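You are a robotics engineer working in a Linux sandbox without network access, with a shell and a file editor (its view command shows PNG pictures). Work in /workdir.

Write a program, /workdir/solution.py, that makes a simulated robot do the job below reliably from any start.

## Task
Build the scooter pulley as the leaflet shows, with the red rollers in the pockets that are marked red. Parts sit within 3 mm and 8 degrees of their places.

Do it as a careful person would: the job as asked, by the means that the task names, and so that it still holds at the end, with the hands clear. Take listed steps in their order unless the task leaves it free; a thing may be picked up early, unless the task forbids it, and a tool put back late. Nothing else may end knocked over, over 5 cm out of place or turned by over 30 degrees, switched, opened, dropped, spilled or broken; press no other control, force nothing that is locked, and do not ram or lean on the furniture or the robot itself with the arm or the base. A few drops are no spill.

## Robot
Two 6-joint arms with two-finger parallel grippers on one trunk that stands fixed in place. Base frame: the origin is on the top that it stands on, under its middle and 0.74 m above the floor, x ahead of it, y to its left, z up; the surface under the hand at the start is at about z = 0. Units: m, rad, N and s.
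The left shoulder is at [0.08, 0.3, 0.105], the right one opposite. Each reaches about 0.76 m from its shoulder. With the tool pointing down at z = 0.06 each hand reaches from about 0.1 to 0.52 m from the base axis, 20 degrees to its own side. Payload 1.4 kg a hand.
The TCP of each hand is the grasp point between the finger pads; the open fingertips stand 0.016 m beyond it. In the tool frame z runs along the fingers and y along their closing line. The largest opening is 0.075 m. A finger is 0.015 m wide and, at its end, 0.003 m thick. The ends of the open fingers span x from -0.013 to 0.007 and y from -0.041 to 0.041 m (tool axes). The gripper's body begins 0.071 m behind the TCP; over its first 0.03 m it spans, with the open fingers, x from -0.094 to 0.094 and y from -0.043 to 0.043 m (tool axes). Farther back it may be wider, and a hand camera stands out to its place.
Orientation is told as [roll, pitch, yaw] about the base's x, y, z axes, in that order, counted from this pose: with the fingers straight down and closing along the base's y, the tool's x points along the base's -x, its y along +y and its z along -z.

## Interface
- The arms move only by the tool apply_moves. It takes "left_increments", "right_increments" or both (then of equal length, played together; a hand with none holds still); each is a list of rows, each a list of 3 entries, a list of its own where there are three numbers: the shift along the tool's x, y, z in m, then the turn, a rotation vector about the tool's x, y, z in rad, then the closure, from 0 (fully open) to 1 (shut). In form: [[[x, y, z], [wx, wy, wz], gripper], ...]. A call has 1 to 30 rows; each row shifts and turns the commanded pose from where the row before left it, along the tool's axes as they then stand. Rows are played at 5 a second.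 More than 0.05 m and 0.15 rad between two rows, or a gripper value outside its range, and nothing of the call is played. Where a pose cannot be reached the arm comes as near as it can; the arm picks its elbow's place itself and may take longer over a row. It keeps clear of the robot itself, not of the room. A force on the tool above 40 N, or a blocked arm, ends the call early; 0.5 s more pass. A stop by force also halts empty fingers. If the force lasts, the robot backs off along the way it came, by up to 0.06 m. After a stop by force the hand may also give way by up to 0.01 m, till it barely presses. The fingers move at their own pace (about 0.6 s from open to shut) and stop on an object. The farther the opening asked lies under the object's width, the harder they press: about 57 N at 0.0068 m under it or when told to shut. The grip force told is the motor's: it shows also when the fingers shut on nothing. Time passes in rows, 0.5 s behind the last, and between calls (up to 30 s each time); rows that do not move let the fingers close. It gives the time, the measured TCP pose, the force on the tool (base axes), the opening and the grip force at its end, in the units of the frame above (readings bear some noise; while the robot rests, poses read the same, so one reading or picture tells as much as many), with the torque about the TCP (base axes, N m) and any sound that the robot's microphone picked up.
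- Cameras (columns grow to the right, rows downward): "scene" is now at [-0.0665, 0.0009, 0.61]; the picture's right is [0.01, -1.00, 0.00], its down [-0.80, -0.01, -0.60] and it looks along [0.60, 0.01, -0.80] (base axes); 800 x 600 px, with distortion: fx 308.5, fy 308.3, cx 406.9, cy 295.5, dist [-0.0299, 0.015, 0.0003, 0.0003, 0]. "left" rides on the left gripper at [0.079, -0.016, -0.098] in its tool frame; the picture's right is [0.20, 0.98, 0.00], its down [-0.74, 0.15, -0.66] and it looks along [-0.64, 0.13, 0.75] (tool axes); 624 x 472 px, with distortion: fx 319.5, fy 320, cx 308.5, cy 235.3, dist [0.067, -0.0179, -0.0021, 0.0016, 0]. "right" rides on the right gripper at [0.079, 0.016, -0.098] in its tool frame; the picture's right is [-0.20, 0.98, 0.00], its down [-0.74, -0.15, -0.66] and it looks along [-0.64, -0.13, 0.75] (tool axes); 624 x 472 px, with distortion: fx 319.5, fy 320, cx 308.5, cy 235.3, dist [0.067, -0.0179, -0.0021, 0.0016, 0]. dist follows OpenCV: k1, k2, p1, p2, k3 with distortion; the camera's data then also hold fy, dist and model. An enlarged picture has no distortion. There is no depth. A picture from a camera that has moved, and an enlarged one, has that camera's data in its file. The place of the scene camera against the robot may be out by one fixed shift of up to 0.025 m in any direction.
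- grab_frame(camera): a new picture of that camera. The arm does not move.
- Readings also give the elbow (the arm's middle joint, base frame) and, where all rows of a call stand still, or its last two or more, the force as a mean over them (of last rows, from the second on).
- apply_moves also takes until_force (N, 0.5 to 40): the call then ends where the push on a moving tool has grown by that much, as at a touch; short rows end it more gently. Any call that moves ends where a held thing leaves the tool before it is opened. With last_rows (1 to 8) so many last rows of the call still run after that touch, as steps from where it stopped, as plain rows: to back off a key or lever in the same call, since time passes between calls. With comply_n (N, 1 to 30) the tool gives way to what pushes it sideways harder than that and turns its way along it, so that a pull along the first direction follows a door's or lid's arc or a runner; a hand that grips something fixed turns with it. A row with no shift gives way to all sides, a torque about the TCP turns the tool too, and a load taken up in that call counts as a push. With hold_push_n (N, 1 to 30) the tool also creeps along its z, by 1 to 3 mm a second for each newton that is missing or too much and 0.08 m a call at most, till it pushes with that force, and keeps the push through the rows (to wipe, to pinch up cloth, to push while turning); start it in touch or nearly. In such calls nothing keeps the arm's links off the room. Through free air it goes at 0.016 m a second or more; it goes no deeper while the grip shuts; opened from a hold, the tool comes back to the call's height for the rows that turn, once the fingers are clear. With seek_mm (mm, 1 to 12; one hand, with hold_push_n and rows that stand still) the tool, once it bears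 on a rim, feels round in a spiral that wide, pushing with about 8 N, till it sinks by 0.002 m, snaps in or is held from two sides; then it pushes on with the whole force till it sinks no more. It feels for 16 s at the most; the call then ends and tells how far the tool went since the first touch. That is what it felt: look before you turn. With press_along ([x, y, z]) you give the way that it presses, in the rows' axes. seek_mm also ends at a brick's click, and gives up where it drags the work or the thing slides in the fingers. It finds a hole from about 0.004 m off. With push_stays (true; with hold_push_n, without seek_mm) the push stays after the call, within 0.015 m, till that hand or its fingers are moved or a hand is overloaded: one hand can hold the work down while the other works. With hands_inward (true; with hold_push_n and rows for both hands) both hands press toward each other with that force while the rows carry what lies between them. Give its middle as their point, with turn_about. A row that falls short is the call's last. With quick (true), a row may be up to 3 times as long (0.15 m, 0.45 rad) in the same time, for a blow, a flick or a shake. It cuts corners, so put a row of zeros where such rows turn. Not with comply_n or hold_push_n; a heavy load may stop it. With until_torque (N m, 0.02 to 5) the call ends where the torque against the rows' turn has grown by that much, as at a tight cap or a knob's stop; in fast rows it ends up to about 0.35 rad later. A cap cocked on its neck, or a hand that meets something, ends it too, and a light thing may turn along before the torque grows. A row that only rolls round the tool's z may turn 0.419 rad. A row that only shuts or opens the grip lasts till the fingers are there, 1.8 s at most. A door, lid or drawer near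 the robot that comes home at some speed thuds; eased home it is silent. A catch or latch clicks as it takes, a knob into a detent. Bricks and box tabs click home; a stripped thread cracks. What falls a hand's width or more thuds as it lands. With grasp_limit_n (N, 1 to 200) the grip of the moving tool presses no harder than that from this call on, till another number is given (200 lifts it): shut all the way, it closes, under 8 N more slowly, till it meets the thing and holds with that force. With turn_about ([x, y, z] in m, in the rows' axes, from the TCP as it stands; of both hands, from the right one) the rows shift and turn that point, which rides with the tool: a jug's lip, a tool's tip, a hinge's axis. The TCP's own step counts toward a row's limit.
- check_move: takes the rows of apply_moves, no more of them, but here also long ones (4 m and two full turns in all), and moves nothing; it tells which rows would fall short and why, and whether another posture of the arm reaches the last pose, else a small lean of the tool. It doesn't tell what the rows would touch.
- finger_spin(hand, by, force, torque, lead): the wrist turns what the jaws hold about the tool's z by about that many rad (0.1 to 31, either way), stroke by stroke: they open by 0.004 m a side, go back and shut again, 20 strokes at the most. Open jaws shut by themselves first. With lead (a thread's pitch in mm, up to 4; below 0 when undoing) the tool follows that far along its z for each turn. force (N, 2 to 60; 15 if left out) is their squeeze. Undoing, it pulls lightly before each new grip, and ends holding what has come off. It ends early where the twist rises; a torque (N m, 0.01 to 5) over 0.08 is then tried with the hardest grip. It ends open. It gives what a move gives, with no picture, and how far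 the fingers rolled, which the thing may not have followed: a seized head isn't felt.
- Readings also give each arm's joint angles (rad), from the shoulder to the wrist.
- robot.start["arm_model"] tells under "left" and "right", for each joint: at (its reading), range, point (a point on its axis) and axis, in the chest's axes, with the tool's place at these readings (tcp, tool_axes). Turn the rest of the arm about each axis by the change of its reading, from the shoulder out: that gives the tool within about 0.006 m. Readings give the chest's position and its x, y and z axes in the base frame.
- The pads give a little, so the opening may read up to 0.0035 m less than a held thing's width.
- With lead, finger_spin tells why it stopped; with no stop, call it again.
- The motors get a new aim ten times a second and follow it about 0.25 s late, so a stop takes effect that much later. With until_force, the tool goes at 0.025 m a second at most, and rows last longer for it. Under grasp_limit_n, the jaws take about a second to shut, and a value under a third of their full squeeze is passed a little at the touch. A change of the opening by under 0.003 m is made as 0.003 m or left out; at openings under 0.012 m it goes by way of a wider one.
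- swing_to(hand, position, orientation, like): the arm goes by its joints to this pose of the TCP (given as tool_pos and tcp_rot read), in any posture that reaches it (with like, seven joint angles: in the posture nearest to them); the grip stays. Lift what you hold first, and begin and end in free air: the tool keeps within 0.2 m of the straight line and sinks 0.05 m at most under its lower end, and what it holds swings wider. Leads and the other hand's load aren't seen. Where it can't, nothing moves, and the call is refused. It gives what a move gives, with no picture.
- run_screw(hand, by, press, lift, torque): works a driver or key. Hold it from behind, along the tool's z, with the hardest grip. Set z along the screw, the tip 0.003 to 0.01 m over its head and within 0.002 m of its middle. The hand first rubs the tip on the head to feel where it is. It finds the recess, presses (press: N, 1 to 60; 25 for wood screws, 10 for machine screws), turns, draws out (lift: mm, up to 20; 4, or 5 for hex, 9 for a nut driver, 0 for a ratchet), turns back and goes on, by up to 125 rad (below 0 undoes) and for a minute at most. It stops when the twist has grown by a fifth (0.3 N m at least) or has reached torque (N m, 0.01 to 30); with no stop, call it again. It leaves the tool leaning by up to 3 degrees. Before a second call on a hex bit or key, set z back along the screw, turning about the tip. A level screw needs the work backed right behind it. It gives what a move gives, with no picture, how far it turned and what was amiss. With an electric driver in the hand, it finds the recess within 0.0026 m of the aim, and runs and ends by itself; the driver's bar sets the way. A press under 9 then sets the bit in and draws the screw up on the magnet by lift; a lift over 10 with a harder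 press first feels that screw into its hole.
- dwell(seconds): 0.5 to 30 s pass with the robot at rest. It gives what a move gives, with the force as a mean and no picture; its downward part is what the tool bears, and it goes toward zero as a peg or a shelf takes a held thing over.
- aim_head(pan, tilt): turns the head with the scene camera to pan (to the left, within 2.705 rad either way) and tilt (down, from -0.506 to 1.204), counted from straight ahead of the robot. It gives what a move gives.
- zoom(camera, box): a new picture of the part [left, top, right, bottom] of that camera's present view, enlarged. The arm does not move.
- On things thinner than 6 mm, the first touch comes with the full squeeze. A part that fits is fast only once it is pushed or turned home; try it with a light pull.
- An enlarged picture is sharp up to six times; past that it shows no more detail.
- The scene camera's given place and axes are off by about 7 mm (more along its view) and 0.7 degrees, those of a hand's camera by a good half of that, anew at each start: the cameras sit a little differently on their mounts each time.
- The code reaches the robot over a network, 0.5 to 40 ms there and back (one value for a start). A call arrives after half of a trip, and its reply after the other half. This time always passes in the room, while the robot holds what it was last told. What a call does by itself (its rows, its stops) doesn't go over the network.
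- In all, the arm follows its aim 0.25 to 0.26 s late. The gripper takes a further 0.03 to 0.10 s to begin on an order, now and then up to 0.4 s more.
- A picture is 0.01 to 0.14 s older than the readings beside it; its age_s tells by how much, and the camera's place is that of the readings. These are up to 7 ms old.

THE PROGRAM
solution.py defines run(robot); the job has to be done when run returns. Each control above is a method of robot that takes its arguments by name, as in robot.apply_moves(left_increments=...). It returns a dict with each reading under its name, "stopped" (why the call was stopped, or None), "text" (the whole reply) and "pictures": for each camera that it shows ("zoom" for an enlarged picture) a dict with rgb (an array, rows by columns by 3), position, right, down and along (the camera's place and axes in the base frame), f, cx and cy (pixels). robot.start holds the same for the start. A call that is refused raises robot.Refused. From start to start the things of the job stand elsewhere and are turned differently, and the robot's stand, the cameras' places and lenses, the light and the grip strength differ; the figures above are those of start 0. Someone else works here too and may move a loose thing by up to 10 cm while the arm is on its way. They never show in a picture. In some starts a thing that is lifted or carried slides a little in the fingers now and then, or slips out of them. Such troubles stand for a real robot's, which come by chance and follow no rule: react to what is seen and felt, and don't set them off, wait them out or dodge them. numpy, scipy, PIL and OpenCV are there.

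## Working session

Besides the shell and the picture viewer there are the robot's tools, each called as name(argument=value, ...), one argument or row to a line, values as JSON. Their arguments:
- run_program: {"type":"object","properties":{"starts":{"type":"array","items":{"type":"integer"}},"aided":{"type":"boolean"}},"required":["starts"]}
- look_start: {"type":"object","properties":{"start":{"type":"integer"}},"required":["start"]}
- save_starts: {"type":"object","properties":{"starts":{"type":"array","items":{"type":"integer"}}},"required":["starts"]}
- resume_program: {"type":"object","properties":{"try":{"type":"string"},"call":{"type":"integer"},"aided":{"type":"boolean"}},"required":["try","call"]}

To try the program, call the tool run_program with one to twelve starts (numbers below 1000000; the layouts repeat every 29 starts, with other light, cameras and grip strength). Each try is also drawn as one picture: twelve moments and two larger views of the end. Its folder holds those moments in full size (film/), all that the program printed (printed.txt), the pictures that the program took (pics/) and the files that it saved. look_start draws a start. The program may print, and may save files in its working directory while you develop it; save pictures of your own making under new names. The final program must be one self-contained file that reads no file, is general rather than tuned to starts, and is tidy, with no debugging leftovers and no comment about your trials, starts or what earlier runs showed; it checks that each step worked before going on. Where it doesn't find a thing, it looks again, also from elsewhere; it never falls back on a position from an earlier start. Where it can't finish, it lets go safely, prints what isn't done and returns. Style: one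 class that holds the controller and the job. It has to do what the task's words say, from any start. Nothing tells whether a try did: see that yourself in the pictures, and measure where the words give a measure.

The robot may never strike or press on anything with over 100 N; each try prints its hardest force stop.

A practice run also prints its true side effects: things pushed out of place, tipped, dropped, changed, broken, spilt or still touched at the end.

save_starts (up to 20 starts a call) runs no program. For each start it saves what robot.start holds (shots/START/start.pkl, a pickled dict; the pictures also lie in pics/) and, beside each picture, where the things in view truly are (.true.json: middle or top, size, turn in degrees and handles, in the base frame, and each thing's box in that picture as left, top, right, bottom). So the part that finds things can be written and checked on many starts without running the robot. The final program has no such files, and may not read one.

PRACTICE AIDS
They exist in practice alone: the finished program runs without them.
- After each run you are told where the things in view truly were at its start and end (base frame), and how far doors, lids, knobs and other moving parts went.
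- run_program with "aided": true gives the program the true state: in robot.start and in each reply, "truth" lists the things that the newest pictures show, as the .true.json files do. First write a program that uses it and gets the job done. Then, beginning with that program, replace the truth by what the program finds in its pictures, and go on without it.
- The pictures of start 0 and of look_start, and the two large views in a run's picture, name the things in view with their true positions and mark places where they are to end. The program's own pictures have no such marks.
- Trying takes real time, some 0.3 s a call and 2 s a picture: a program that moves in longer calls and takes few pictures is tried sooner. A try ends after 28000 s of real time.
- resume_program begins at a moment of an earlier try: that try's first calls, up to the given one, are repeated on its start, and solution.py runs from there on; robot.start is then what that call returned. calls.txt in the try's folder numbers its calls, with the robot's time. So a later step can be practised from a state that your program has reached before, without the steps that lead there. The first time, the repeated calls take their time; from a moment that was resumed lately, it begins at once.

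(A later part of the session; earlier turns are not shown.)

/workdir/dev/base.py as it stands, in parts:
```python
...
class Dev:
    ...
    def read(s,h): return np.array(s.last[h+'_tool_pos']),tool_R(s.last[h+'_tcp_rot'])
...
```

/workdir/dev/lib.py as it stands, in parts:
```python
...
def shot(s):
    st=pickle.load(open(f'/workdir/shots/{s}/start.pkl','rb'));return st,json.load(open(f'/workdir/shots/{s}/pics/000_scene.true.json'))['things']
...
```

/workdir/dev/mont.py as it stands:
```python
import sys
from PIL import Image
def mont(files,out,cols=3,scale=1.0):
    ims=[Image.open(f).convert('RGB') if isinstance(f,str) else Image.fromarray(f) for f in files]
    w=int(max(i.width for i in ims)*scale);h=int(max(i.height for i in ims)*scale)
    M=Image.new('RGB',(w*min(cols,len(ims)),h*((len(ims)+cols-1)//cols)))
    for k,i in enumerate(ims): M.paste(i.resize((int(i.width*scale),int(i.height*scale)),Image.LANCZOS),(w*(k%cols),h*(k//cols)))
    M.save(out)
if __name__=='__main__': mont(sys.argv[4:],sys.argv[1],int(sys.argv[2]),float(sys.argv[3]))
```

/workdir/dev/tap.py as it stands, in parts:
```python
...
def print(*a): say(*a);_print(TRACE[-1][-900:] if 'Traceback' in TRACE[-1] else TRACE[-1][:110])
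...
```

View /workdir/shots/1/pics/000_scene.png

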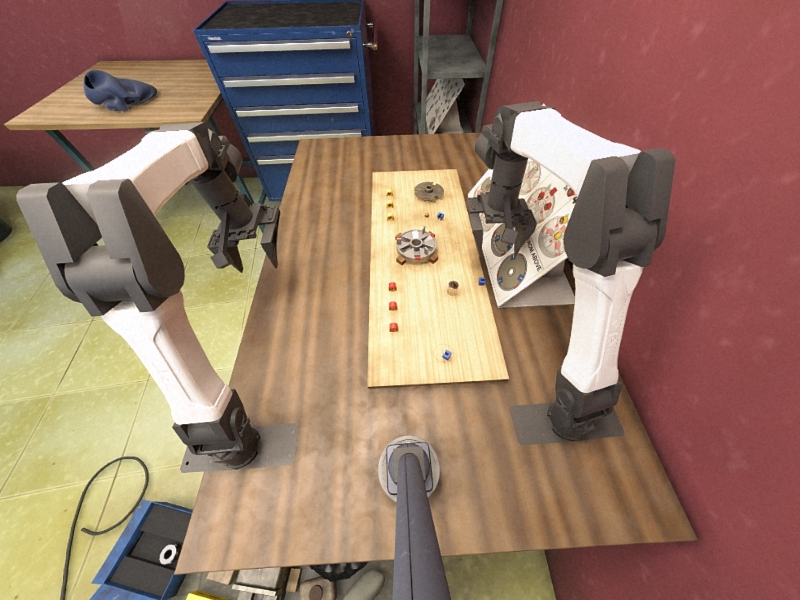

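run_program(
  starts=[20,21,22,23,24,25,26,27,28],
)

```text
start 20: the program ran to its end; ended at 505 s after 299 calls; force stops 0; side effects: none; picture: runs/024_start20/film.png
truly, at the start (base frame, m): red roller middle [0.267, 0.097, 0.024], turned -40.0 degrees; yellow roller middle [0.427, 0.289, 0.024], turned -40.0 degrees; red roller middle [0.231, 0.054, 0.024], turned -40.0 degrees; yellow roller middle [0.462, 0.331, 0.024], turned -40.0 degrees; red roller middle [0.196, 0.012, 0.024], turned -40.0 degrees; yellow roller middle [0.497, 0.373, 0.024], turned -40.0 degrees; pulley boss middle [0.301, 0.058, 0.029], turned 120.0 degrees; ramp plate middle [0.59, 0.296, 0.03], turned -130.0 degrees; guide shoe middle [0.302, -0.026, 0.023], turned -84.0 degrees; guide shoe middle [0.507, 0.088, 0.023], turned -79.0 degrees; guide shoe middle [0.218, -0.13, 0.023], turned 56.0 degrees; pulley sheave middle [0.397, 0.151, 0.037], turned -130.0 degrees; pulley board middle [0.412, 0.138, 0.015], turned -130.0 degrees; leaflet middle [0.584, -0.049, 0.133], turned -130.0 degrees
truly, at the end (base frame, m): yellow roller middle [0.372, 0.154, 0.034], turned 170.0 degrees; yellow roller middle [0.413, 0.17, 0.034], turned 50.0 degrees; yellow roller middle [0.405, 0.127, 0.034], turned -70.0 degrees; pulley boss middle [0.397, 0.151, 0.029], turned 122.0 degrees; ramp plate middle [0.397, 0.15, 0.051], turned -130.0 degrees; guide shoe middle [0.435, 0.165, 0.049], turned 20.0 degrees; guide shoe middle [0.39, 0.111, 0.049], turned -99.0 degrees; guide shoe middle [0.365, 0.176, 0.049], turned 140.0 degrees
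[296] The pulley is built.

start 21: the program ran to its end; ended at 607 s after 344 calls; force stops 0; side effects: none; picture: runs/024_start21/film.png
truly, at the start (base frame, m): red roller middle [0.282, 0.13, 0.024], turned -48.0 degrees; yellow roller middle [0.469, 0.296, 0.024], turned -48.0 degrees; red roller middle [0.241, 0.094, 0.024], turned -48.0 degrees; yellow roller middle [0.511, 0.333, 0.024], turned -48.0 degrees; red roller middle [0.2, 0.057, 0.024], turned -48.0 degrees; yellow roller middle [0.552, 0.369, 0.024], turned -48.0 degrees; pulley boss middle [0.53, 0.261, 0.029], turned 103.0 degrees; ramp plate middle [0.632, 0.279, 0.03], turned -138.0 degrees; guide shoe middle [0.38, -0.045, 0.023], turned 41.0 degrees; guide shoe middle [0.372, 0.009, 0.023], turned -30.0 degrees; guide shoe middle [0.224, -0.107, 0.023], turned 38.0 degrees; pulley sheave middle [0.419, 0.164, 0.037], turned -138.0 degrees; pulley board middle [0.433, 0.149, 0.015], turned -138.0 degrees; leaflet middle [0.615, -0.035, 0.133], turned -138.0 degrees
truly, at the end (base frame, m): yellow roller middle [0.439, 0.181, 0.034], turned 40.0 degrees; yellow roller middle [0.423, 0.139, 0.034], turned -80.0 degrees; yellow roller middle [0.395, 0.173, 0.034], turned -21.0 degrees; pulley boss middle [0.419, 0.164, 0.029], turned 108.0 degrees; ramp plate middle [0.419, 0.164, 0.051], turned -20.0 degrees; guide shoe middle [0.394, 0.195, 0.049], turned 130.0 degrees; guide shoe middle [0.405, 0.126, 0.049], turned -111.0 degrees; guide shoe middle [0.459, 0.171, 0.049], turned 9.0 degrees
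[121] Setback: the yellow roller is no longer where it was seen
[341] The pulley is built.

start 22: the program ran to its end; ended at 571 s after 333 calls; force stops 0; side effects: none; picture: runs/024_start22/film.png
truly, at the start (base frame, m): red roller middle [0.472, -0.298, 0.024], turned 52.0 degrees; yellow roller middle [0.276, -0.143, 0.024], turned 52.0 degrees; red roller middle [0.515, -0.332, 0.024], turned 52.0 degrees; yellow roller middle [0.233, -0.109, 0.024], turned 52.0 degrees; red roller middle [0.558, -0.366, 0.024], turned 52.0 degrees; yellow roller middle [0.19, -0.075, 0.024], turned 52.0 degrees; pulley boss middle [0.364, -0.096, 0.029], turned -132.0 degrees; ramp plate middle [0.264, 0.02, 0.03], turned -38.0 degrees; guide shoe middle [0.619, -0.162, 0.023], turned -77.0 degrees; guide shoe middle [0.572, -0.318, 0.023], turned -68.0 degrees; guide shoe middle [0.691, -0.232, 0.023], turned -154.0 degrees; leaflet middle [0.623, 0.017, 0.133], turned -38.0 degrees; pulley board middle [0.427, -0.154, 0.015], turned -38.0 degrees; pulley sheave middle [0.414, -0.169, 0.037], turned -38.0 degrees
truly, at the end (base frame, m): pulley boss middle [0.414, -0.169, 0.029], turned -121.0 degrees; ramp plate middle [0.414, -0.17, 0.051], turned -158.0 degrees; guide shoe middle [0.389, -0.202, 0.049], turned -128.0 degrees; guide shoe middle [0.399, -0.132, 0.049], turned 112.0 degrees; guide shoe middle [0.454, -0.175, 0.049], turned -8.0 degrees
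[330] The pulley is built.

start 23: the program ran to its end; ended at 561 s after 327 calls; force stops 0; side effects: none; picture: runs/024_start23/film.png
truly, at the start (base frame, m): red roller middle [0.281, 0.112, 0.024], turned -51.0 degrees; yellow roller middle [0.474, 0.271, 0.024], turned -51.0 degrees; red roller middle [0.239, 0.077, 0.024], turned -51.0 degrees; yellow roller middle [0.516, 0.306, 0.024], turned -51.0 degrees; red roller middle [0.196, 0.042, 0.024], turned -51.0 degrees; yellow roller middle [0.559, 0.341, 0.024], turned -51.0 degrees; pulley boss middle [0.324, -0.038, 0.029], turned 70.0 degrees; ramp plate middle [0.635, 0.248, 0.03], turned -141.0 degrees; guide shoe middle [0.471, 0.203, 0.023], turned 99.0 degrees; guide shoe middle [0.53, 0.071, 0.023], turned -66.0 degrees; guide shoe middle [0.221, -0.069, 0.023], turned 55.0 degrees; pulley sheave middle [0.419, 0.141, 0.037], turned -141.0 degrees; pulley board middle [0.432, 0.126, 0.015], turned -141.0 degrees; leaflet middle [0.589, -0.073, 0.133], turned -140.0 degrees
truly, at the end (base frame, m): yellow roller middle [0.439, 0.158, 0.034], turned 39.0 degrees; yellow roller middle [0.423, 0.115, 0.034], turned -80.0 degrees; yellow roller middle [0.395, 0.15, 0.034], turned 161.0 degrees; pulley boss middle [0.419, 0.141, 0.029], turned 66.0 degrees; ramp plate middle [0.419, 0.141, 0.051], turned -19.0 degrees; guide shoe middle [0.459, 0.148, 0.049], turned 10.0 degrees; guide shoe middle [0.393, 0.172, 0.049], turned 130.0 degrees; guide shoe middle [0.406, 0.103, 0.049], turned -110.0 degrees
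[324] The pulley is built.

start 24: the program ran to its end; ended at 770 s after 428 calls; force stops 0; side effects: none; picture: runs/024_start24/film.png
truly, at the start (base frame, m): red roller middle [0.26, 0.091, 0.024], turned -45.0 degrees; yellow roller middle [0.436, 0.268, 0.024], turned -45.0 degrees; red roller middle [0.222, 0.052, 0.024], turned -45.0 degrees; yellow roller middle [0.475, 0.308, 0.024], turned -45.0 degrees; red roller middle [0.183, 0.013, 0.024], turned -45.0 degrees; yellow roller middle [0.514, 0.347, 0.024], turned -45.0 degrees; pulley boss middle [0.404, -0.01, 0.029], turned 58.0 degrees; ramp plate middle [0.599, 0.262, 0.03], turned -135.0 degrees; guide shoe middle [0.422, -0.059, 0.023], turned -126.0 degrees; guide shoe middle [0.317, 0.095, 0.023], turned 52.0 degrees; guide shoe middle [0.143, -0.082, 0.023], turned -92.0 degrees; pulley sheave middle [0.395, 0.134, 0.037], turned -135.0 degrees; pulley board middle [0.409, 0.12, 0.015], turned -135.0 degrees; leaflet middle [0.601, -0.053, 0.133], turned -135.0 degrees
truly, at the end (base frame, m): yellow roller middle [0.411, 0.152, 0.034], turned 47.0 degrees; yellow roller middle [0.369, 0.139, 0.034], turned 168.0 degrees; yellow roller middle [0.402, 0.109, 0.034], turned 107.0 degrees; pulley boss middle [0.394, 0.133, 0.029], turned 70.0 degrees; ramp plate middle [0.393, 0.133, 0.051], turned -133.0 degrees; guide shoe middle [0.364, 0.161, 0.049], turned 137.0 degrees; guide shoe middle [0.385, 0.094, 0.049], turned -103.0 degrees; guide shoe middle [0.433, 0.145, 0.049], turned 15.0 degrees
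[157] Setback: the yellow roller is no longer where it was seen
[288] Setback: the guide shoe does not go into its seat
[425] The pulley is built.

start 25: the program ran to its end; ended at 416 s after 270 calls; force stops 0; side effects: none; picture: runs/024_start25/film.png
truly, at the start (base frame, m): red roller middle [0.371, 0.01, 0.024], turned -93.0 degrees; yellow roller middle [0.62, -0.005, 0.024], turned -93.0 degrees; red roller middle [0.316, 0.013, 0.024], turned -93.0 degrees; yellow roller middle [0.675, -0.008, 0.024], turned -93.0 degrees; red roller middle [0.261, 0.017, 0.024], turned -93.0 degrees; yellow roller middle [0.73, -0.011, 0.024], turned -93.0 degrees; pulley boss middle [0.358, -0.123, 0.029], turned 92.0 degrees; ramp plate middle [0.723, -0.131, 0.03], turned 177.0 degrees; guide shoe middle [0.467, -0.169, 0.023], turned -2.0 degrees; guide shoe middle [0.375, -0.027, 0.023], turned 5.0 degrees; guide shoe middle [0.216, -0.051, 0.023], turned 65.0 degrees; leaflet middle [0.482, -0.347, 0.133], turned 179.0 degrees; pulley board middle [0.49, -0.082, 0.015], turned 177.0 degrees; pulley sheave middle [0.492, -0.062, 0.037], turned 177.0 degrees
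truly, at the end (base frame, m): red roller middle [0.505, -0.041, 0.034], turned 56.0 degrees; yellow roller middle [0.62, -0.005, 0.024], turned -93.0 degrees; red roller middle [0.466, -0.062, 0.034], turned -179.0 degrees; yellow roller middle [0.675, -0.008, 0.024], turned -93.0 degrees; red roller middle [0.41, -0.066, 0.024], turned -88.0 degrees; yellow roller middle [0.73, -0.011, 0.024], turned -93.0 degrees; pulley boss middle [0.491, -0.062, 0.029], turned -58.0 degrees; ramp plate middle [0.723, -0.131, 0.03], turned 177.0 degrees; guide shoe middle [0.467, -0.169, 0.023], turned -2.0 degrees; guide shoe middle [0.375, -0.027, 0.023], turned 5.0 degrees; guide shoe middle [0.216, -0.051, 0.023], turned 65.0 degrees; leaflet middle [0.482, -0.347, 0.133], turned 179.0 degrees; pulley board middle [0.49, -0.082, 0.015], turned 177.0 degrees; pulley sheave middle [0.491, -0.063, 0.037], turned 178.0 degrees
[145] Setback: the red roller does not go into its seat
[268] Stopped: a part does not stay in its seat
[268] Not done: yellow roller, yellow roller, red roller, yellow roller, ramp plate, guide shoe, guide shoe, g

start 26: the program ran to its end; ended at 574 s after 331 calls; force stops 0; side effects: none; picture: runs/024_start26/film.png
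truly, at the start (base frame, m): red roller middle [0.205, 0.031, 0.024], turned -41.0 degrees; yellow roller middle [0.37, 0.219, 0.024], turned -41.0 degrees; red roller middle [0.169, -0.011, 0.024], turned -41.0 degrees; yellow roller middle [0.406, 0.26, 0.024], turned -41.0 degrees; red roller middle [0.133, -0.052, 0.024], turned -41.0 degrees; yellow roller middle [0.443, 0.301, 0.024], turned -41.0 degrees; pulley boss middle [0.313, -0.124, 0.029], turned -56.0 degrees; ramp plate middle [0.533, 0.222, 0.03], turned -131.0 degrees; guide shoe middle [0.328, -0.09, 0.023], turned -119.0 degrees; guide shoe middle [0.487, 0.046, 0.023], turned -36.0 degrees; guide shoe middle [0.176, -0.111, 0.023], turned 87.0 degrees; pulley sheave middle [0.337, 0.082, 0.037], turned -131.0 degrees; pulley board middle [0.352, 0.068, 0.015], turned -131.0 degrees; leaflet middle [0.533, -0.115, 0.133], turned -131.0 degrees
truly, at the end (base frame, m): yellow roller middle [0.344, 0.057, 0.034], turned -71.0 degrees; yellow roller middle [0.312, 0.086, 0.034], turned 167.0 degrees; yellow roller middle [0.355, 0.1, 0.034], turned 47.0 degrees; pulley boss middle [0.337, 0.081, 0.029], turned -68.0 degrees; ramp plate middle [0.337, 0.081, 0.051], turned -133.0 degrees; guide shoe middle [0.376, 0.093, 0.049], turned 17.0 degrees; guide shoe middle [0.328, 0.042, 0.049], turned -104.0 degrees; guide shoe middle [0.307, 0.109, 0.049], turned 137.0 degrees
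[329] The pulley is built.

start 27: the program ran to its end; ended at 412 s after 244 calls; force stops 0; side effects: none; picture: runs/024_start27/film.png
truly, at the start (base frame, m): red roller middle [0.409, 0.02, 0.024], turned -90.0 degrees; yellow roller middle [0.659, 0.019, 0.024], turned -90.0 degrees; red roller middle [0.354, 0.02, 0.024], turned -90.0 degrees; yellow roller middle [0.714, 0.018, 0.024], turned -90.0 degrees; red roller middle [0.299, 0.02, 0.024], turned -90.0 degrees; yellow roller middle [0.769, 0.018, 0.024], turned -90.0 degrees; pulley boss middle [0.348, -0.186, 0.029], turned 110.0 degrees; ramp plate middle [0.768, -0.102, 0.03], turned 180.0 degrees; guide shoe middle [0.385, -0.104, 0.023], turned -39.0 degrees; guide shoe middle [0.602, -0.196, 0.023], turned 142.0 degrees; guide shoe middle [0.22, -0.061, 0.023], turned 56.0 degrees; leaflet middle [0.536, -0.323, 0.133], turned 180.0 degrees; pulley board middle [0.534, -0.066, 0.015], turned 180.0 degrees; pulley sheave middle [0.534, -0.046, 0.037], turned 180.0 degrees
truly, at the end (base frame, m): red roller middle [0.42, -0.074, 0.024], turned 130.0 degrees; yellow roller middle [0.659, 0.019, 0.024], turned -90.0 degrees; red roller middle [0.546, -0.024, 0.034], turned 61.0 degrees; yellow roller middle [0.714, 0.018, 0.024], turned -90.0 degrees; red roller middle [0.508, -0.046, 0.034], turned 0.0 degrees; yellow roller middle [0.769, 0.018, 0.024], turned -90.0 degrees; pulley boss middle [0.534, -0.046, 0.029], turned -88.0 degrees; ramp plate middle [0.768, -0.102, 0.03], turned 180.0 degrees; guide shoe middle [0.385, -0.104, 0.023], turned -39.0 degrees; guide shoe middle [0.602, -0.196, 0.023], turned 142.0 degrees; guide shoe middle [0.22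, -0.061, 0.023], turned 56.0 degrees; leaflet middle [0.536, -0.323, 0.133], turned 180.0 degrees; pulley board middle [0.534, -0.066, 0.015], turned 180.0 degrees; pulley sheave middle [0.534, -0.046, 0.037], turned 180.0 degrees
[241] Stopped: a part does not stay in its seat
[241] Not done: yellow roller, yellow roller, red roller, yellow roller, ramp plate, guide shoe, guide shoe, g

start 28: the program ran to its end; ended at 818 s after 471 calls; force stops 0; side effects: none; picture: runs/024_start28/film.png
truly, at the start (base frame, m): red roller middle [0.201, 0.034, 0.024], turned -42.0 degrees; yellow roller middle [0.369, 0.22, 0.024], turned -42.0 degrees; red roller middle [0.164, -0.006, 0.024], turned -42.0 degrees; yellow roller middle [0.405, 0.261, 0.024], turned -42.0 degrees; red roller middle [0.127, -0.047, 0.024], turned -42.0 degrees; yellow roller middle [0.442, 0.302, 0.024], turned -42.0 degrees; pulley boss middle [0.5, 0.075, 0.029], turned 100.0 degrees; ramp plate middle [0.532, 0.221, 0.03], turned -132.0 degrees; guide shoe middle [0.256, -0.081, 0.023], turned -134.0 degrees; guide shoe middle [0.391, 0.188, 0.023], turned -153.0 degrees; guide shoe middle [0.149, -0.071, 0.023], turned 121.0 degrees; pulley sheave middle [0.333, 0.084, 0.037], turned -132.0 degrees; pulley board middle [0.348, 0.07, 0.015], turned -132.0 degrees; leaflet middle [0.537, -0.1, 0.133], turned -132.0 degrees
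truly, at the end (base frame, m): yellow roller middle [0.308, 0.087, 0.034], turned -6.0 degrees; yellow roller middle [0.345, 0.061, 0.034], turned -67.0 degrees; yellow roller middle [0.349, 0.105, 0.034], turned -126.0 degrees; pulley boss middle [0.334, 0.084, 0.029], turned 92.0 degrees; ramp plate middle [0.335, 0.084, 0.051], turned -126.0 degrees; guide shoe middle [0.331, 0.044, 0.049], turned -96.0 degrees; guide shoe middle [0.371, 0.101, 0.049], turned 24.0 degrees; guide shoe middle [0.302, 0.107, 0.049], turned 144.0 degrees
[369] Setback: the guide shoe does not go into its seat
[468] The pulley is built.
```

```bash
cd /workdir
cat dev/lib.py; cat src/10_geometry.py
```

```text
import numpy as np, cv2, pickle, json, sys, glob, os
from types import SimpleNamespace as Record
from scipy.spatial.transform import Rotation
from PIL import Image
np.set_printoptions(precision=4,suppress=True,linewidth=200)
PIXEL_MIDDLE=0.5; EDGE_NOISE=2.0
open('/tmp/all.py','w').write(''.join(open(_f).read() for _f in sorted(glob.glob('/workdir/src/*.py'))));exec(compile(open('/tmp/all.py').read(),'/tmp/all.py','exec'))
exec(open('/workdir/dev/mont.py').read().split("if __name__")[0])
def draw(view,s,T,img=None,col=(0,255,0),screens=None,step=0.0004,up=1):
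    img=cv2.resize(view.rgb,None,fx=up,fy=up,interpolation=cv2.INTER_CUBIC) if img is None else img
    p,a=seen_outline(view,s,T,screens,step)
    for u,v in (project(view,apply(T,p))+.5)*up-.5: img[int(round(v)),int(round(u))]=col
    return img
def shape_fit(build,par,free,views,poses,spreads=(0.0015,0.001,0.0006,0.0004,0.00025,0.00018),screens=None,prior=None,sd=1.0,step=0.0006,group=None,extra=None):
    """joint fit of shape parameters (mm) and poses"""
    par=dict(par);poses=list(poses);n=len(free);p0=dict(par);T0=list(poses)
    group=group or list(range(len(views)));extra=extra or [{}]*len(views)
    prior=loose(0.02,0.2) if prior is None else prior
    for spread in spreads:
      for rep in range(2):
        data=[]
        for i,v in enumerate(views):
            T=poses[group[i]]
            if i==0 or extra[i]!=extra[i-1]: s=build(**par,**extra[i]); ds=[build(**{**par,k:par[k]+1e-3},**extra[i]) for k in free]
            sigma=max(spread*v.f[0]/T[2,3],0.7);blur=1.0 if sigma<2.2 else 1.6 if sigma<5 else 3.0
            eye=inv(T)[:3,3]
            def alll(s):
                return np.concatenate([s.lines] + [line for profile in s.barrels for line in silhouette(profile, eye)])
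            L=alll(s);ln=np.linalg.norm(L[:,1]-L[:,0],axis=1);ends=np.cumsum(ln);at=np.arange(step/2,ends[-1],step);j=np.searchsorted(ends,at);t=((ends[j]-at)/ln[j])[:,None]
            P=lambda L:L[j,1]*(1-t)+L[j,0]*t
            pts=P(L);al=unit(L[j,1]-L[j,0]);there=apply(T,pts)
            k=inside(v,project(v,there),4)&(np.linalg.norm(np.cross(unit(there),al@T[:3,:3].T),axis=1)>0.25)
            k[k]=~hidden(there[k],apply(T,s.faces))
            if screens is not None and screens[i] is not None: k[k]=~hidden(there[k],screens[i])
            px,nm=pixels_and_normals(v,T,pts[k],al[k]);a,w=edge_peaks(v,blur,px,nm,3.5*sigma)
            J=np.zeros((k.sum(),n+6*len(poses)))
            for m,d in enumerate(ds): J[:,m]=((project(v,apply(T,P(alll(d))[k]))-px)*nm).sum(1)/1e-3
            for m,d in enumerate(1e-5*np.eye(6)): J[:,n+6*group[i]+m]=((project(v,apply(nudge(T,d),pts[k]))-px)*nm).sum(1)/1e-5
            data.append((J,a,w,np.full(len(J),sigma)))
        J,a,w0,sg=[np.concatenate(x) for x in zip(*data)]
        import scipy.linalg as sl
        PR=sl.block_diag(np.eye(n)/sd**2,*[prior]*len(poses));off=np.concatenate([[par[k]-p0[k] for k in free]]+[between(A,B) for A,B in zip(T0,poses)])
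        d=np.zeros(J.shape[1])
        for _ in range(8):
            gap=a-(J@d)[:,None];w=w0*np.exp(-.5*(gap/sg[:,None])**2);tot=w.sum(1);tr=tot/(tot+.25);pull=(w*gap).sum(1)/(tot+1e-9)
            H=(J.T*(tr/sg**2/4))@J+PR;d+=np.linalg.solve(H,J.T@(tr*pull/sg**2/4)-PR@(off+d))
        for m,k in enumerate(free): par[k]+=d[m]
        poses=[nudge(T,d[n+6*i:n+6*i+6]) for i,T in enumerate(poses)]
    sdv=np.sqrt(np.diag(np.linalg.inv(H)))[:n]
    print(', '.join(f'{k}={par[k]:.2f}({e:.2f})' for k,e in zip(free,sdv)),'share',tr.mean().round(3),'rms px',np.sqrt((tr*pull**2).sum()/tr.sum()).round(2))
    return par,poses
def blobs_red(view):
    x=view.rgb.astype(float);m=((x[...,0]>1.9*x[...,1])&(x[...,0]>1.9*x[...,2])&(x[...,0]>80)).astype(np.uint8)
    n,l,st,c=cv2.connectedComponentsWithStats(m);return [c[i] for i in range(1,n) if st[i,4]>30]
def load(run):
    L=pickle.load(open(glob.glob(f'/workdir/runs/{run}*/log.pkl')[0],'rb'))
    for e in L:
        for k,p in e['r']['pictures'].items():
            if p['rgb'].ndim<3: p['rgb']=cv2.imdecode(p['rgb'],1)
            e['view']=view_of(p)
    return L

import inspect
def defaults(f): return {k:float(v.default) for k,v in inspect.signature(f).parameters.items() if k!='gap'}

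def shot(s):
    st=pickle.load(open(f'/workdir/shots/{s}/start.pkl','rb'));return st,json.load(open(f'/workdir/shots/{s}/pics/000_scene.true.json'))['things']
def load2(run,start='*'):
    L,F=pickle.load(open(glob.glob(f'/workdir/runs/{int(run):03d}_*t{start}/log2.pkl')[0],'rb'));return L,F
def pic(L,n,cam=None):
    P=L[n]['r']['pictures'];p=dict(P[cam] if cam else list(P.values())[0]);p['rgb']=np.ascontiguousarray(cv2.imdecode(p['rgb'],1)[...,::-1]);v=view_of(p);v.call=n;return v
SHAPES={k.name:k.shape for k in KINDS};SHAPES['sheave']=sheave_shape((0,2,4));KIND={k.name:k for k in KINDS}
def fview(L,f):
    v=pic(L,f['call']);v.camera=f['camera'];v.screens=f['screens'].astype(float);return v
def crop(L,f,size=240,pad=1.5,lines=True):
    v=fview(L,f);s=SHAPES[f['name']];px=project(v,apply(f['seen'],s.faces.reshape(-1,3)));c=(px.min(0)+px.max(0))/2;h=np.ptp(px,axis=0).max()/2*pad;k=size/2/h
    im=cv2.warpAffine(v.rgb,np.array([[k,0,size/2-k*c[0]],[0,k,size/2-k*c[1]]]),(size,size),flags=cv2.INTER_CUBIC)
    p,a=seen_outline(v,s,f['seen'],v.screens,f['seen'][2,3]/v.f[0]/k*3)
    for u,w in np.round((project(v,apply(f['seen'],p))-c)*k+size/2).astype(int):
        if lines and 0<=u<size and 0<=w<size: im[w,u]=(0,255,0)
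    cv2.putText(im,f"{f['call']} {f['tag']} {f.get('q',0):.2f}",(2,12),0,.42,(255,255,255));return im
MM=np.array([1e3]*3+[57.3]*3)
# ---------------------------------------------------------------- poses

def rot(v):
    """Rotation matrix of a rotation vector."""
    return cv2.Rodrigues(np.asarray(v, float))[0]


def rotvec(R):
    return Rotation.from_matrix(R).as_rotvec()


def rx(a):
    return rot([a, 0, 0])


def ry(a):
    return rot([0, a, 0])


def rz(a):
    return rot([0, 0, a])


def pose(R=None, p=(0, 0, 0)):
    T = np.eye(4)
    if R is not None:
        T[:3, :3] = R
    T[:3, 3] = p
    return T


def inv(T):
    return pose(T[:3, :3].T, -T[:3, :3].T @ T[:3, 3])


def apply(T, points):
    return np.asarray(points, float) @ T[:3, :3].T + T[:3, 3]


def nudge(T, d):
    """T shifted by d[:3] and turned by d[3:], both in its own axes."""
    return T @ pose(rot(d[3:]), d[:3])


def between(A, B):
    """The nudge that takes A to B."""
    D = inv(A) @ B
    return np.r_[D[:3, 3], rotvec(D[:3, :3])]


def turn_between(A, B):
    return np.arccos(np.clip(((A[..., :3, :3] * B[..., :3, :3]).sum((-1, -2)) - 1) / 2, -1, 1))


def shifted(T, d):
    """T shifted by d in the outer frame."""
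    return pose(None, d) @ T


def yaw_of(T):
    return np.arctan2(T[1, 0], T[0, 0])


def wrap(angle, period=2 * np.pi):
    return (angle + period / 2) % period - period / 2


def unit(v):
    return v / np.maximum(np.linalg.norm(v, axis=-1, keepdims=True), 1e-12)


def levelled(T, z):
    return pose(rz(yaw_of(T)), [T[0, 3], T[1, 3], z])


def ball_round(middle, radius):
    """Points on a ball."""
    return middle + radius * unit(np.indices((3, 3, 3)).reshape(3, -1).T - 1.0)
```

save_starts(
  starts=[20,21,22,23,24,25,26,27,28,30,54,56],
)

```text
shots/20: start.pkl, pics/000_scene.true.json, pics/000_right.true.json, pics/000_left.true.json
shots/21: start.pkl, pics/000_scene.true.json, pics/000_right.true.json, pics/000_left.true.json
shots/22: start.pkl, pics/000_scene.true.json, pics/000_right.true.json, pics/000_left.true.json
shots/23: start.pkl, pics/000_scene.true.json, pics/000_right.true.json, pics/000_left.true.json
shots/24: start.pkl, pics/000_scene.true.json, pics/000_right.true.json, pics/000_left.true.json
shots/25: start.pkl, pics/000_scene.true.json, pics/000_right.true.json, pics/000_left.true.json
shots/26: start.pkl, pics/000_scene.true.json, pics/000_right.true.json, pics/000_left.true.json
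shots/27: start.pkl, pics/000_scene.true.json, pics/000_right.true.json, pics/000_left.true.json
shots/28: start.pkl, pics/000_scene.true.json, pics/000_right.true.json, pics/000_left.true.json
shots/30: start.pkl, pics/000_scene.true.json, pics/000_right.true.json, pics/000_left.true.json
shots/54: start.pkl, pics/000_scene.true.json, pics/000_right.true.json, pics/000_left.true.json
shots/56: start.pkl, pics/000_scene.true.json, pics/000_right.true.json, pics/000_left.true.json
```

```bash
cd /workdir && python - <<'E'
exec(open('dev/lib.py').read())
for s in (1,30,25,54,27,56):
    st,th=shot(s)
    print(s,[(t['name'][:9],t['centre'][:2],t['yaw']) for t in th if any(k in t['name'] for k in('sheave','plate','leaflet','boss'))],st['left_tool_pos'],st['right_tool_pos'])
E
cat runs/024_start25/trace.txt | cut -c1-170 | head -90
```

```text
1 [('pulley bo', [0.363, -0.131], -87.0), ('ramp plat', [0.74, -0.119], 179.0), ('leaflet', [0.526, -0.333], 179.0), ('pulley sh', [0.507, -0.059], 179.0)] [0.3956, 0.2947, 0.1181] [0.3884, -0.2217, 0.123]
30 [('pulley bo', [0.363, -0.131], -87.0), ('ramp plat', [0.74, -0.119], 179.0), ('leaflet', [0.526, -0.333], 179.0), ('pulley sh', [0.507, -0.059], 179.0)] [0.3959, 0.2948, 0.1176] [0.3885, -0.2217, 0.1226]
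25 [('pulley bo', [0.358, -0.123], 92.0), ('ramp plat', [0.723, -0.131], 177.0), ('leaflet', [0.482, -0.347], 179.0), ('pulley sh', [0.492, -0.062], 177.0)] [0.3913, 0.2952, 0.1211] [0.3872, -0.2215, 0.1235]
54 [('pulley bo', [0.358, -0.123], 92.0), ('ramp plat', [0.723, -0.131], 177.0), ('leaflet', [0.482, -0.347], 179.0), ('pulley sh', [0.492, -0.062], 177.0)] [0.3913, 0.2949, 0.1213] [0.3873, -0.2216, 0.1235]
27 [('pulley bo', [0.348, -0.186], 110.0), ('ramp plat', [0.768, -0.102], 180.0), ('leaflet', [0.536, -0.323], 180.0), ('pulley sh', [0.534, -0.046], 180.0)] [0.395, 0.2955, 0.1245] [0.3832, -0.2226, 0.1274]
56 [('pulley bo', [0.348, -0.186], 110.0), ('ramp plat', [0.768, -0.102], 180.0), ('leaflet', [0.536, -0.323], 180.0), ('pulley sh', [0.534, -0.046], 180.0)] [0.3948, 0.2955, 0.1247] [0.3834, -0.2219, 0.1273]
[10] survey ram0.68 red0.85 red0.83 red0.82 yel0.51 yel0.49 yel0.44 gui0.78 gui0.74 gui0.67 bos0.70
[37] sight bos0.70[-124.3,80.6,11.7]/1
[39] == picked boss right  cost 0.41 gap 23.0 at [-5.3,0.0,19.0] t 73.3
[43]   miss [-2.1,5.1,50.6,0.3,0.9,-0.3] q 0.7 0.74 held [-1.2,-0.0,-1.1,-0.2,0.3,-0.0]  
[48]   miss [-0.8,1.3,40.9,0.4,0.4,-0.0] q 0.71 0.74 held [-1.3,-0.0,-1.2,-0.2,0.1,-0.1]  
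[50]   miss [0.3,-0.0,43.4,-0.0,0.1,-0.0] q 0.71 0.76 held [-1.2,0.0,-1.3,-0.2,0.3,-0.0]  
[52]   miss [-0.4,-0.2,27.2,-1.2,0.1,0.0] q 0.72 0.75 held [-0.7,0.1,-1.5,-0.3,1.4,-0.1]  
[52]   lower True [-0.4,-0.2,27.2,-1.2,0.1,0.0] [0.9, 2.0, -0.2]
[57]   seat True [-0.0,0.2,14.4,-0.2,0.0,0.2] 0.72 [0.72 0.66 0.66 0.65] 
[61] sight red0.85[-31.3,192.0,9.3]/90
[63] == picked red roller right  cost 1.28 gap 13.0 at [-4.4,-0.0,14.1] t 111.6
[66]   miss [2.9,1.7,45.7,-0.1,-0.1,0.8] q 0.74 0.85 held [1.6,-0.1,0.9,-0.2,0.0,-0.3]  
[70]   miss [-0.3,-0.2,32.4,0.2,-0.3,-0.0] q 0.74 0.82 held [1.6,-0.1,0.9,-0.2,0.0,-0.2]  
[72]   miss [-0.6,-0.3,24.6,-0.1,0.2,-0.2] q 0.72 0.8 held [1.6,-0.1,1.0,-0.1,0.0,-0.0]  
[72]   lower True [-0.6,-0.3,24.6,-0.1,0.2,-0.2] [3.2, 1.4, 1.1]
[77]   seat True [-2.3,0.1,19.0,-0.1,0.0,3.4] 0.73 [0.69 0.67 0.69 0.66] 
[81] sight red0.82[-0.2,143.4,9.5]/90
[86] == picked red roller right  cost 2.15 gap 13.0 at [-4.6,0.0,13.3] t 146.1
[86]   noskim
[89]   miss [-2.9,-0.7,50.5,-0.2,0.3,0.7] q 0.75 0.65 held [0.9,-0.3,-1.5,-0.2,0.0,-0.1]  
[93]   miss [0.1,0.8,33.1,0.3,0.3,-0.1] q 0.74 0.66 held [1.0,-0.3,-1.5,-0.2,-0.0,-0.0]  
[96]   miss [-0.5,0.7,33.3,0.0,0.2,0.2] q 0.74 0.64 held [0.9,-0.3,-1.5,-0.1,-0.0,-0.1]  
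[98]   miss [1.3,-0.1,28.5,-0.3,-0.3,0.1] q 0.73 0.63 held [0.6,-0.4,-1.0,-0.1,0.0,-0.1]  
[100]   miss [1.2,-0.0,28.6,-0.5,-0.8,0.1] q 0.72 0.63 held [0.6,-0.4,-1.1,-0.1,0.0,-0.2]  
[102]   miss [1.8,-0.2,28.3,-0.5,-0.8,0.0] q 0.73 0.63 held [0.2,-0.5,-0.6,-0.0,-0.0,-0.1]  
[102]   lower False [1.8,-0.2,28.3,-0.5,-0.8,0.0] [0.6, -1.2, 2.3]
[107]   miss [-1.0,0.5,29.7,0.1,0.4,0.2] q 0.73 0.53 held [0.1,-0.5,-0.6,-0.1,-0.0,-0.4]  
[109]   miss [0.1,-0.2,28.4,-0.2,-0.5,-0.1] q 0.73 0.57 held [0.4,-0.5,-0.9,-0.1,0.0,-0.1]  
[111]   miss [1.3,-1.0,28.5,-0.6,-1.0,-0.2] q 0.73 0.64 held [0.5,-0.5,-0.9,0.0,-0.0,-0.1]  
[113]   miss [1.2,-1.0,28.6,-0.6,-1.0,-0.2] q 0.73 0.63 held [0.6,-0.5,-1.0,0.0,-0.0,-0.1]  
[113]   lower False [1.2,-1.0,28.6,-0.6,-1.0,-0.2] [-1.8, -0.7, 1.8]
[115]   miss [0.4,2.3,31.9,0.4,0.1,0.3] q 0.73 0.63 held [0.9,-0.3,-1.4,-0.2,-0.0,0.0]  
[117]   miss [-0.3,-0.3,33.6,-0.1,-0.0,-0.1] q 0.74 0.61 held [0.9,-0.4,-1.4,-0.0,-0.0,-0.1]  
[119]   miss [1.6,-1.4,28.8,-0.3,-0.3,-0.1] q 0.73 0.62 held [0.5,-0.5,-1.0,0.1,-0.0,-0.1]  
[121]   miss [1.7,-1.1,28.5,-0.4,-0.7,-0.1] q 0.73 0.64 held [0.5,-0.4,-1.0,0.0,-0.0,-0.1]  
[123]   miss [1.6,-1.1,28.6,-0.5,-1.0,-0.0] q 0.73 0.62 held [0.6,-0.5,-1.0,0.0,-0.0,-0.1]  
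[123]   lower False [1.6,-1.1,28.6,-0.5,-1.0,-0.0] [1.4, 1.4, 3.9]
[128]   miss [1.7,0.1,35.2,-0.1,-0.4,0.1] q 0.74 0.59 held [0.8,-0.5,-1.3,0.0,-0.0,-0.1]  
[130]   miss [0.7,-0.8,28.7,-0.3,-0.2,0.0] q 0.72 0.63 held [0.3,-0.5,-0.7,0.0,-0.0,-0.2]  
[132]   miss [1.3,-1.1,28.4,-0.6,-0.7,0.0] q 0.73 0.64 held [0.3,-0.5,-0.7,-0.0,-0.0,-0.2]  
[134]   miss [1.1,-1.0,28.5,-0.6,-0.8,-0.0] q 0.74 0.61 held [0.4,-0.5,-0.9,-0.0,-0.0,-0.1]  
[134]   lower False [1.1,-1.0,28.5,-0.6,-0.8,-0.0] [1.3, 0.1, 5.4]
[137]   miss [0.3,3.3,33.3,0.1,0.2,-0.1] q 0.72 0.64 held [0.9,-0.3,-1.4,-0.2,-0.0,0.0]  
[139]   miss [-0.1,0.0,32.6,-0.1,0.1,0.0] q 0.74 0.6 held [0.9,-0.3,-1.4,-0.1,-0.0,-0.1]  
[141]   miss [1.4,-0.6,28.4,-0.3,-0.1,0.1] q 0.73 0.59 held [0.4,-0.5,-0.9,0.0,-0.0,-0.2]  
[143]   miss [1.1,-0.6,28.5,-0.4,-0.7,0.0] q 0.73 0.64 held [0.6,-0.4,-1.0,-0.0,-0.0,-0.1]  
[145]   miss [0.9,-0.5,28.7,-0.4,-1.0,0.0] q 0.73 0.64 held [0.8,-0.4,-1.3,-0.1,0.0,-0.1]  
[145]   lower False [0.9,-0.5,28.7,-0.4,-1.0,0.0] [-1.8, -1.8, 4.9]
[145] Setback: the red roller does not go into its seat
[145]   noskim
[156] sight red0.00[-115.2,45.7,8.0]/90
[159] == picked red roller right  cost 1.53 gap 13.0 at [-4.5,-0.0,13.6] t 229.6
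[159]   noskim
[162]   miss [-2.0,-0.1,43.4,0.0,0.6,0.2] q 0.76 0.62 held [1.9,-0.2,0.7,-0.1,-0.0,-0.1]  
[165]   miss [0.2,1.9,30.3,0.2,0.4,0.0] q 0.73 0.59 held [1.7,-0.3,0.7,-0.2,-0.0,-0.0]  
[168]   miss [-0.0,0.6,33.2,0.1,0.3,-0.1] q 0.74 0.61 held [1.7,-0.2,0.7,-0.2,0.0,-0.1]  
[170]   miss [2.1,-0.4,27.2,-0.4,-0.2,0.2] q 0.73 0.56 held [0.4,-0.5,0.1,0.1,-0.0,-0.3]  
[170]   lower True [2.1,-0.4,27.2,-0.4,-0.2,0.2] [2.4, 1.8, 2.2]
[175]   seat True [-2.4,0.2,19.5,1.2,-0.0,-0.8] 0.75 [0.67 0.67 0.61 0.64] 
[179] sight red0.83[-55.1,239.2,9.7]/90
[181] == picked red roller right RELAY cost 4.49 gap 13.0 at [-5.1,-0.0,12.4] t 259.5
[192] sight red0.00[-53.8,62.0,8.7]/90
[194] == picked red roller right RELAY cost 4.02 gap 13.0 at [-4.8,-0.0,12.6] t 283.6
[205] sight red0.00[-95.1,38.9,7.6]/90
[207] == picked red roller right RELAY cost 4.06 gap 13.0 at [-5.0,0.0,12.5] t 306.0
[218] sight red0.00[-70.8,84.8,8.1]/90
[220] == picked red roller right RELAY cost 4.11 gap 13.0 at [-5.1,-0.0,12.5] t 327.6
[231] sight red0.00[-111.3,12.8,8.5]/90
[233] == picked red roller right RELAY cost 4.07 gap 13.0 at [-5.0,-0.0,11.7] t 348.5
[244] sight red0.00[-114.8,44.2,8.3]/90
[246] == picked red roller right RELAY cost 4.04 gap 13.0 at [-5.6,-0.0,12.0] t 368.3
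[258] sight red0.00[-89.3,61.7,8.1]/90
[261] == picked red roller right RELAY cost 4.14 gap 13.0 at [-3.9,0.0,11.3] t 397.6
[268] Stopped: a part does not stay in its seat
[268] Not done: yellow roller, yellow roller, red roller, yellow roller, ramp plate, guide shoe, guide shoe, guide shoe
```

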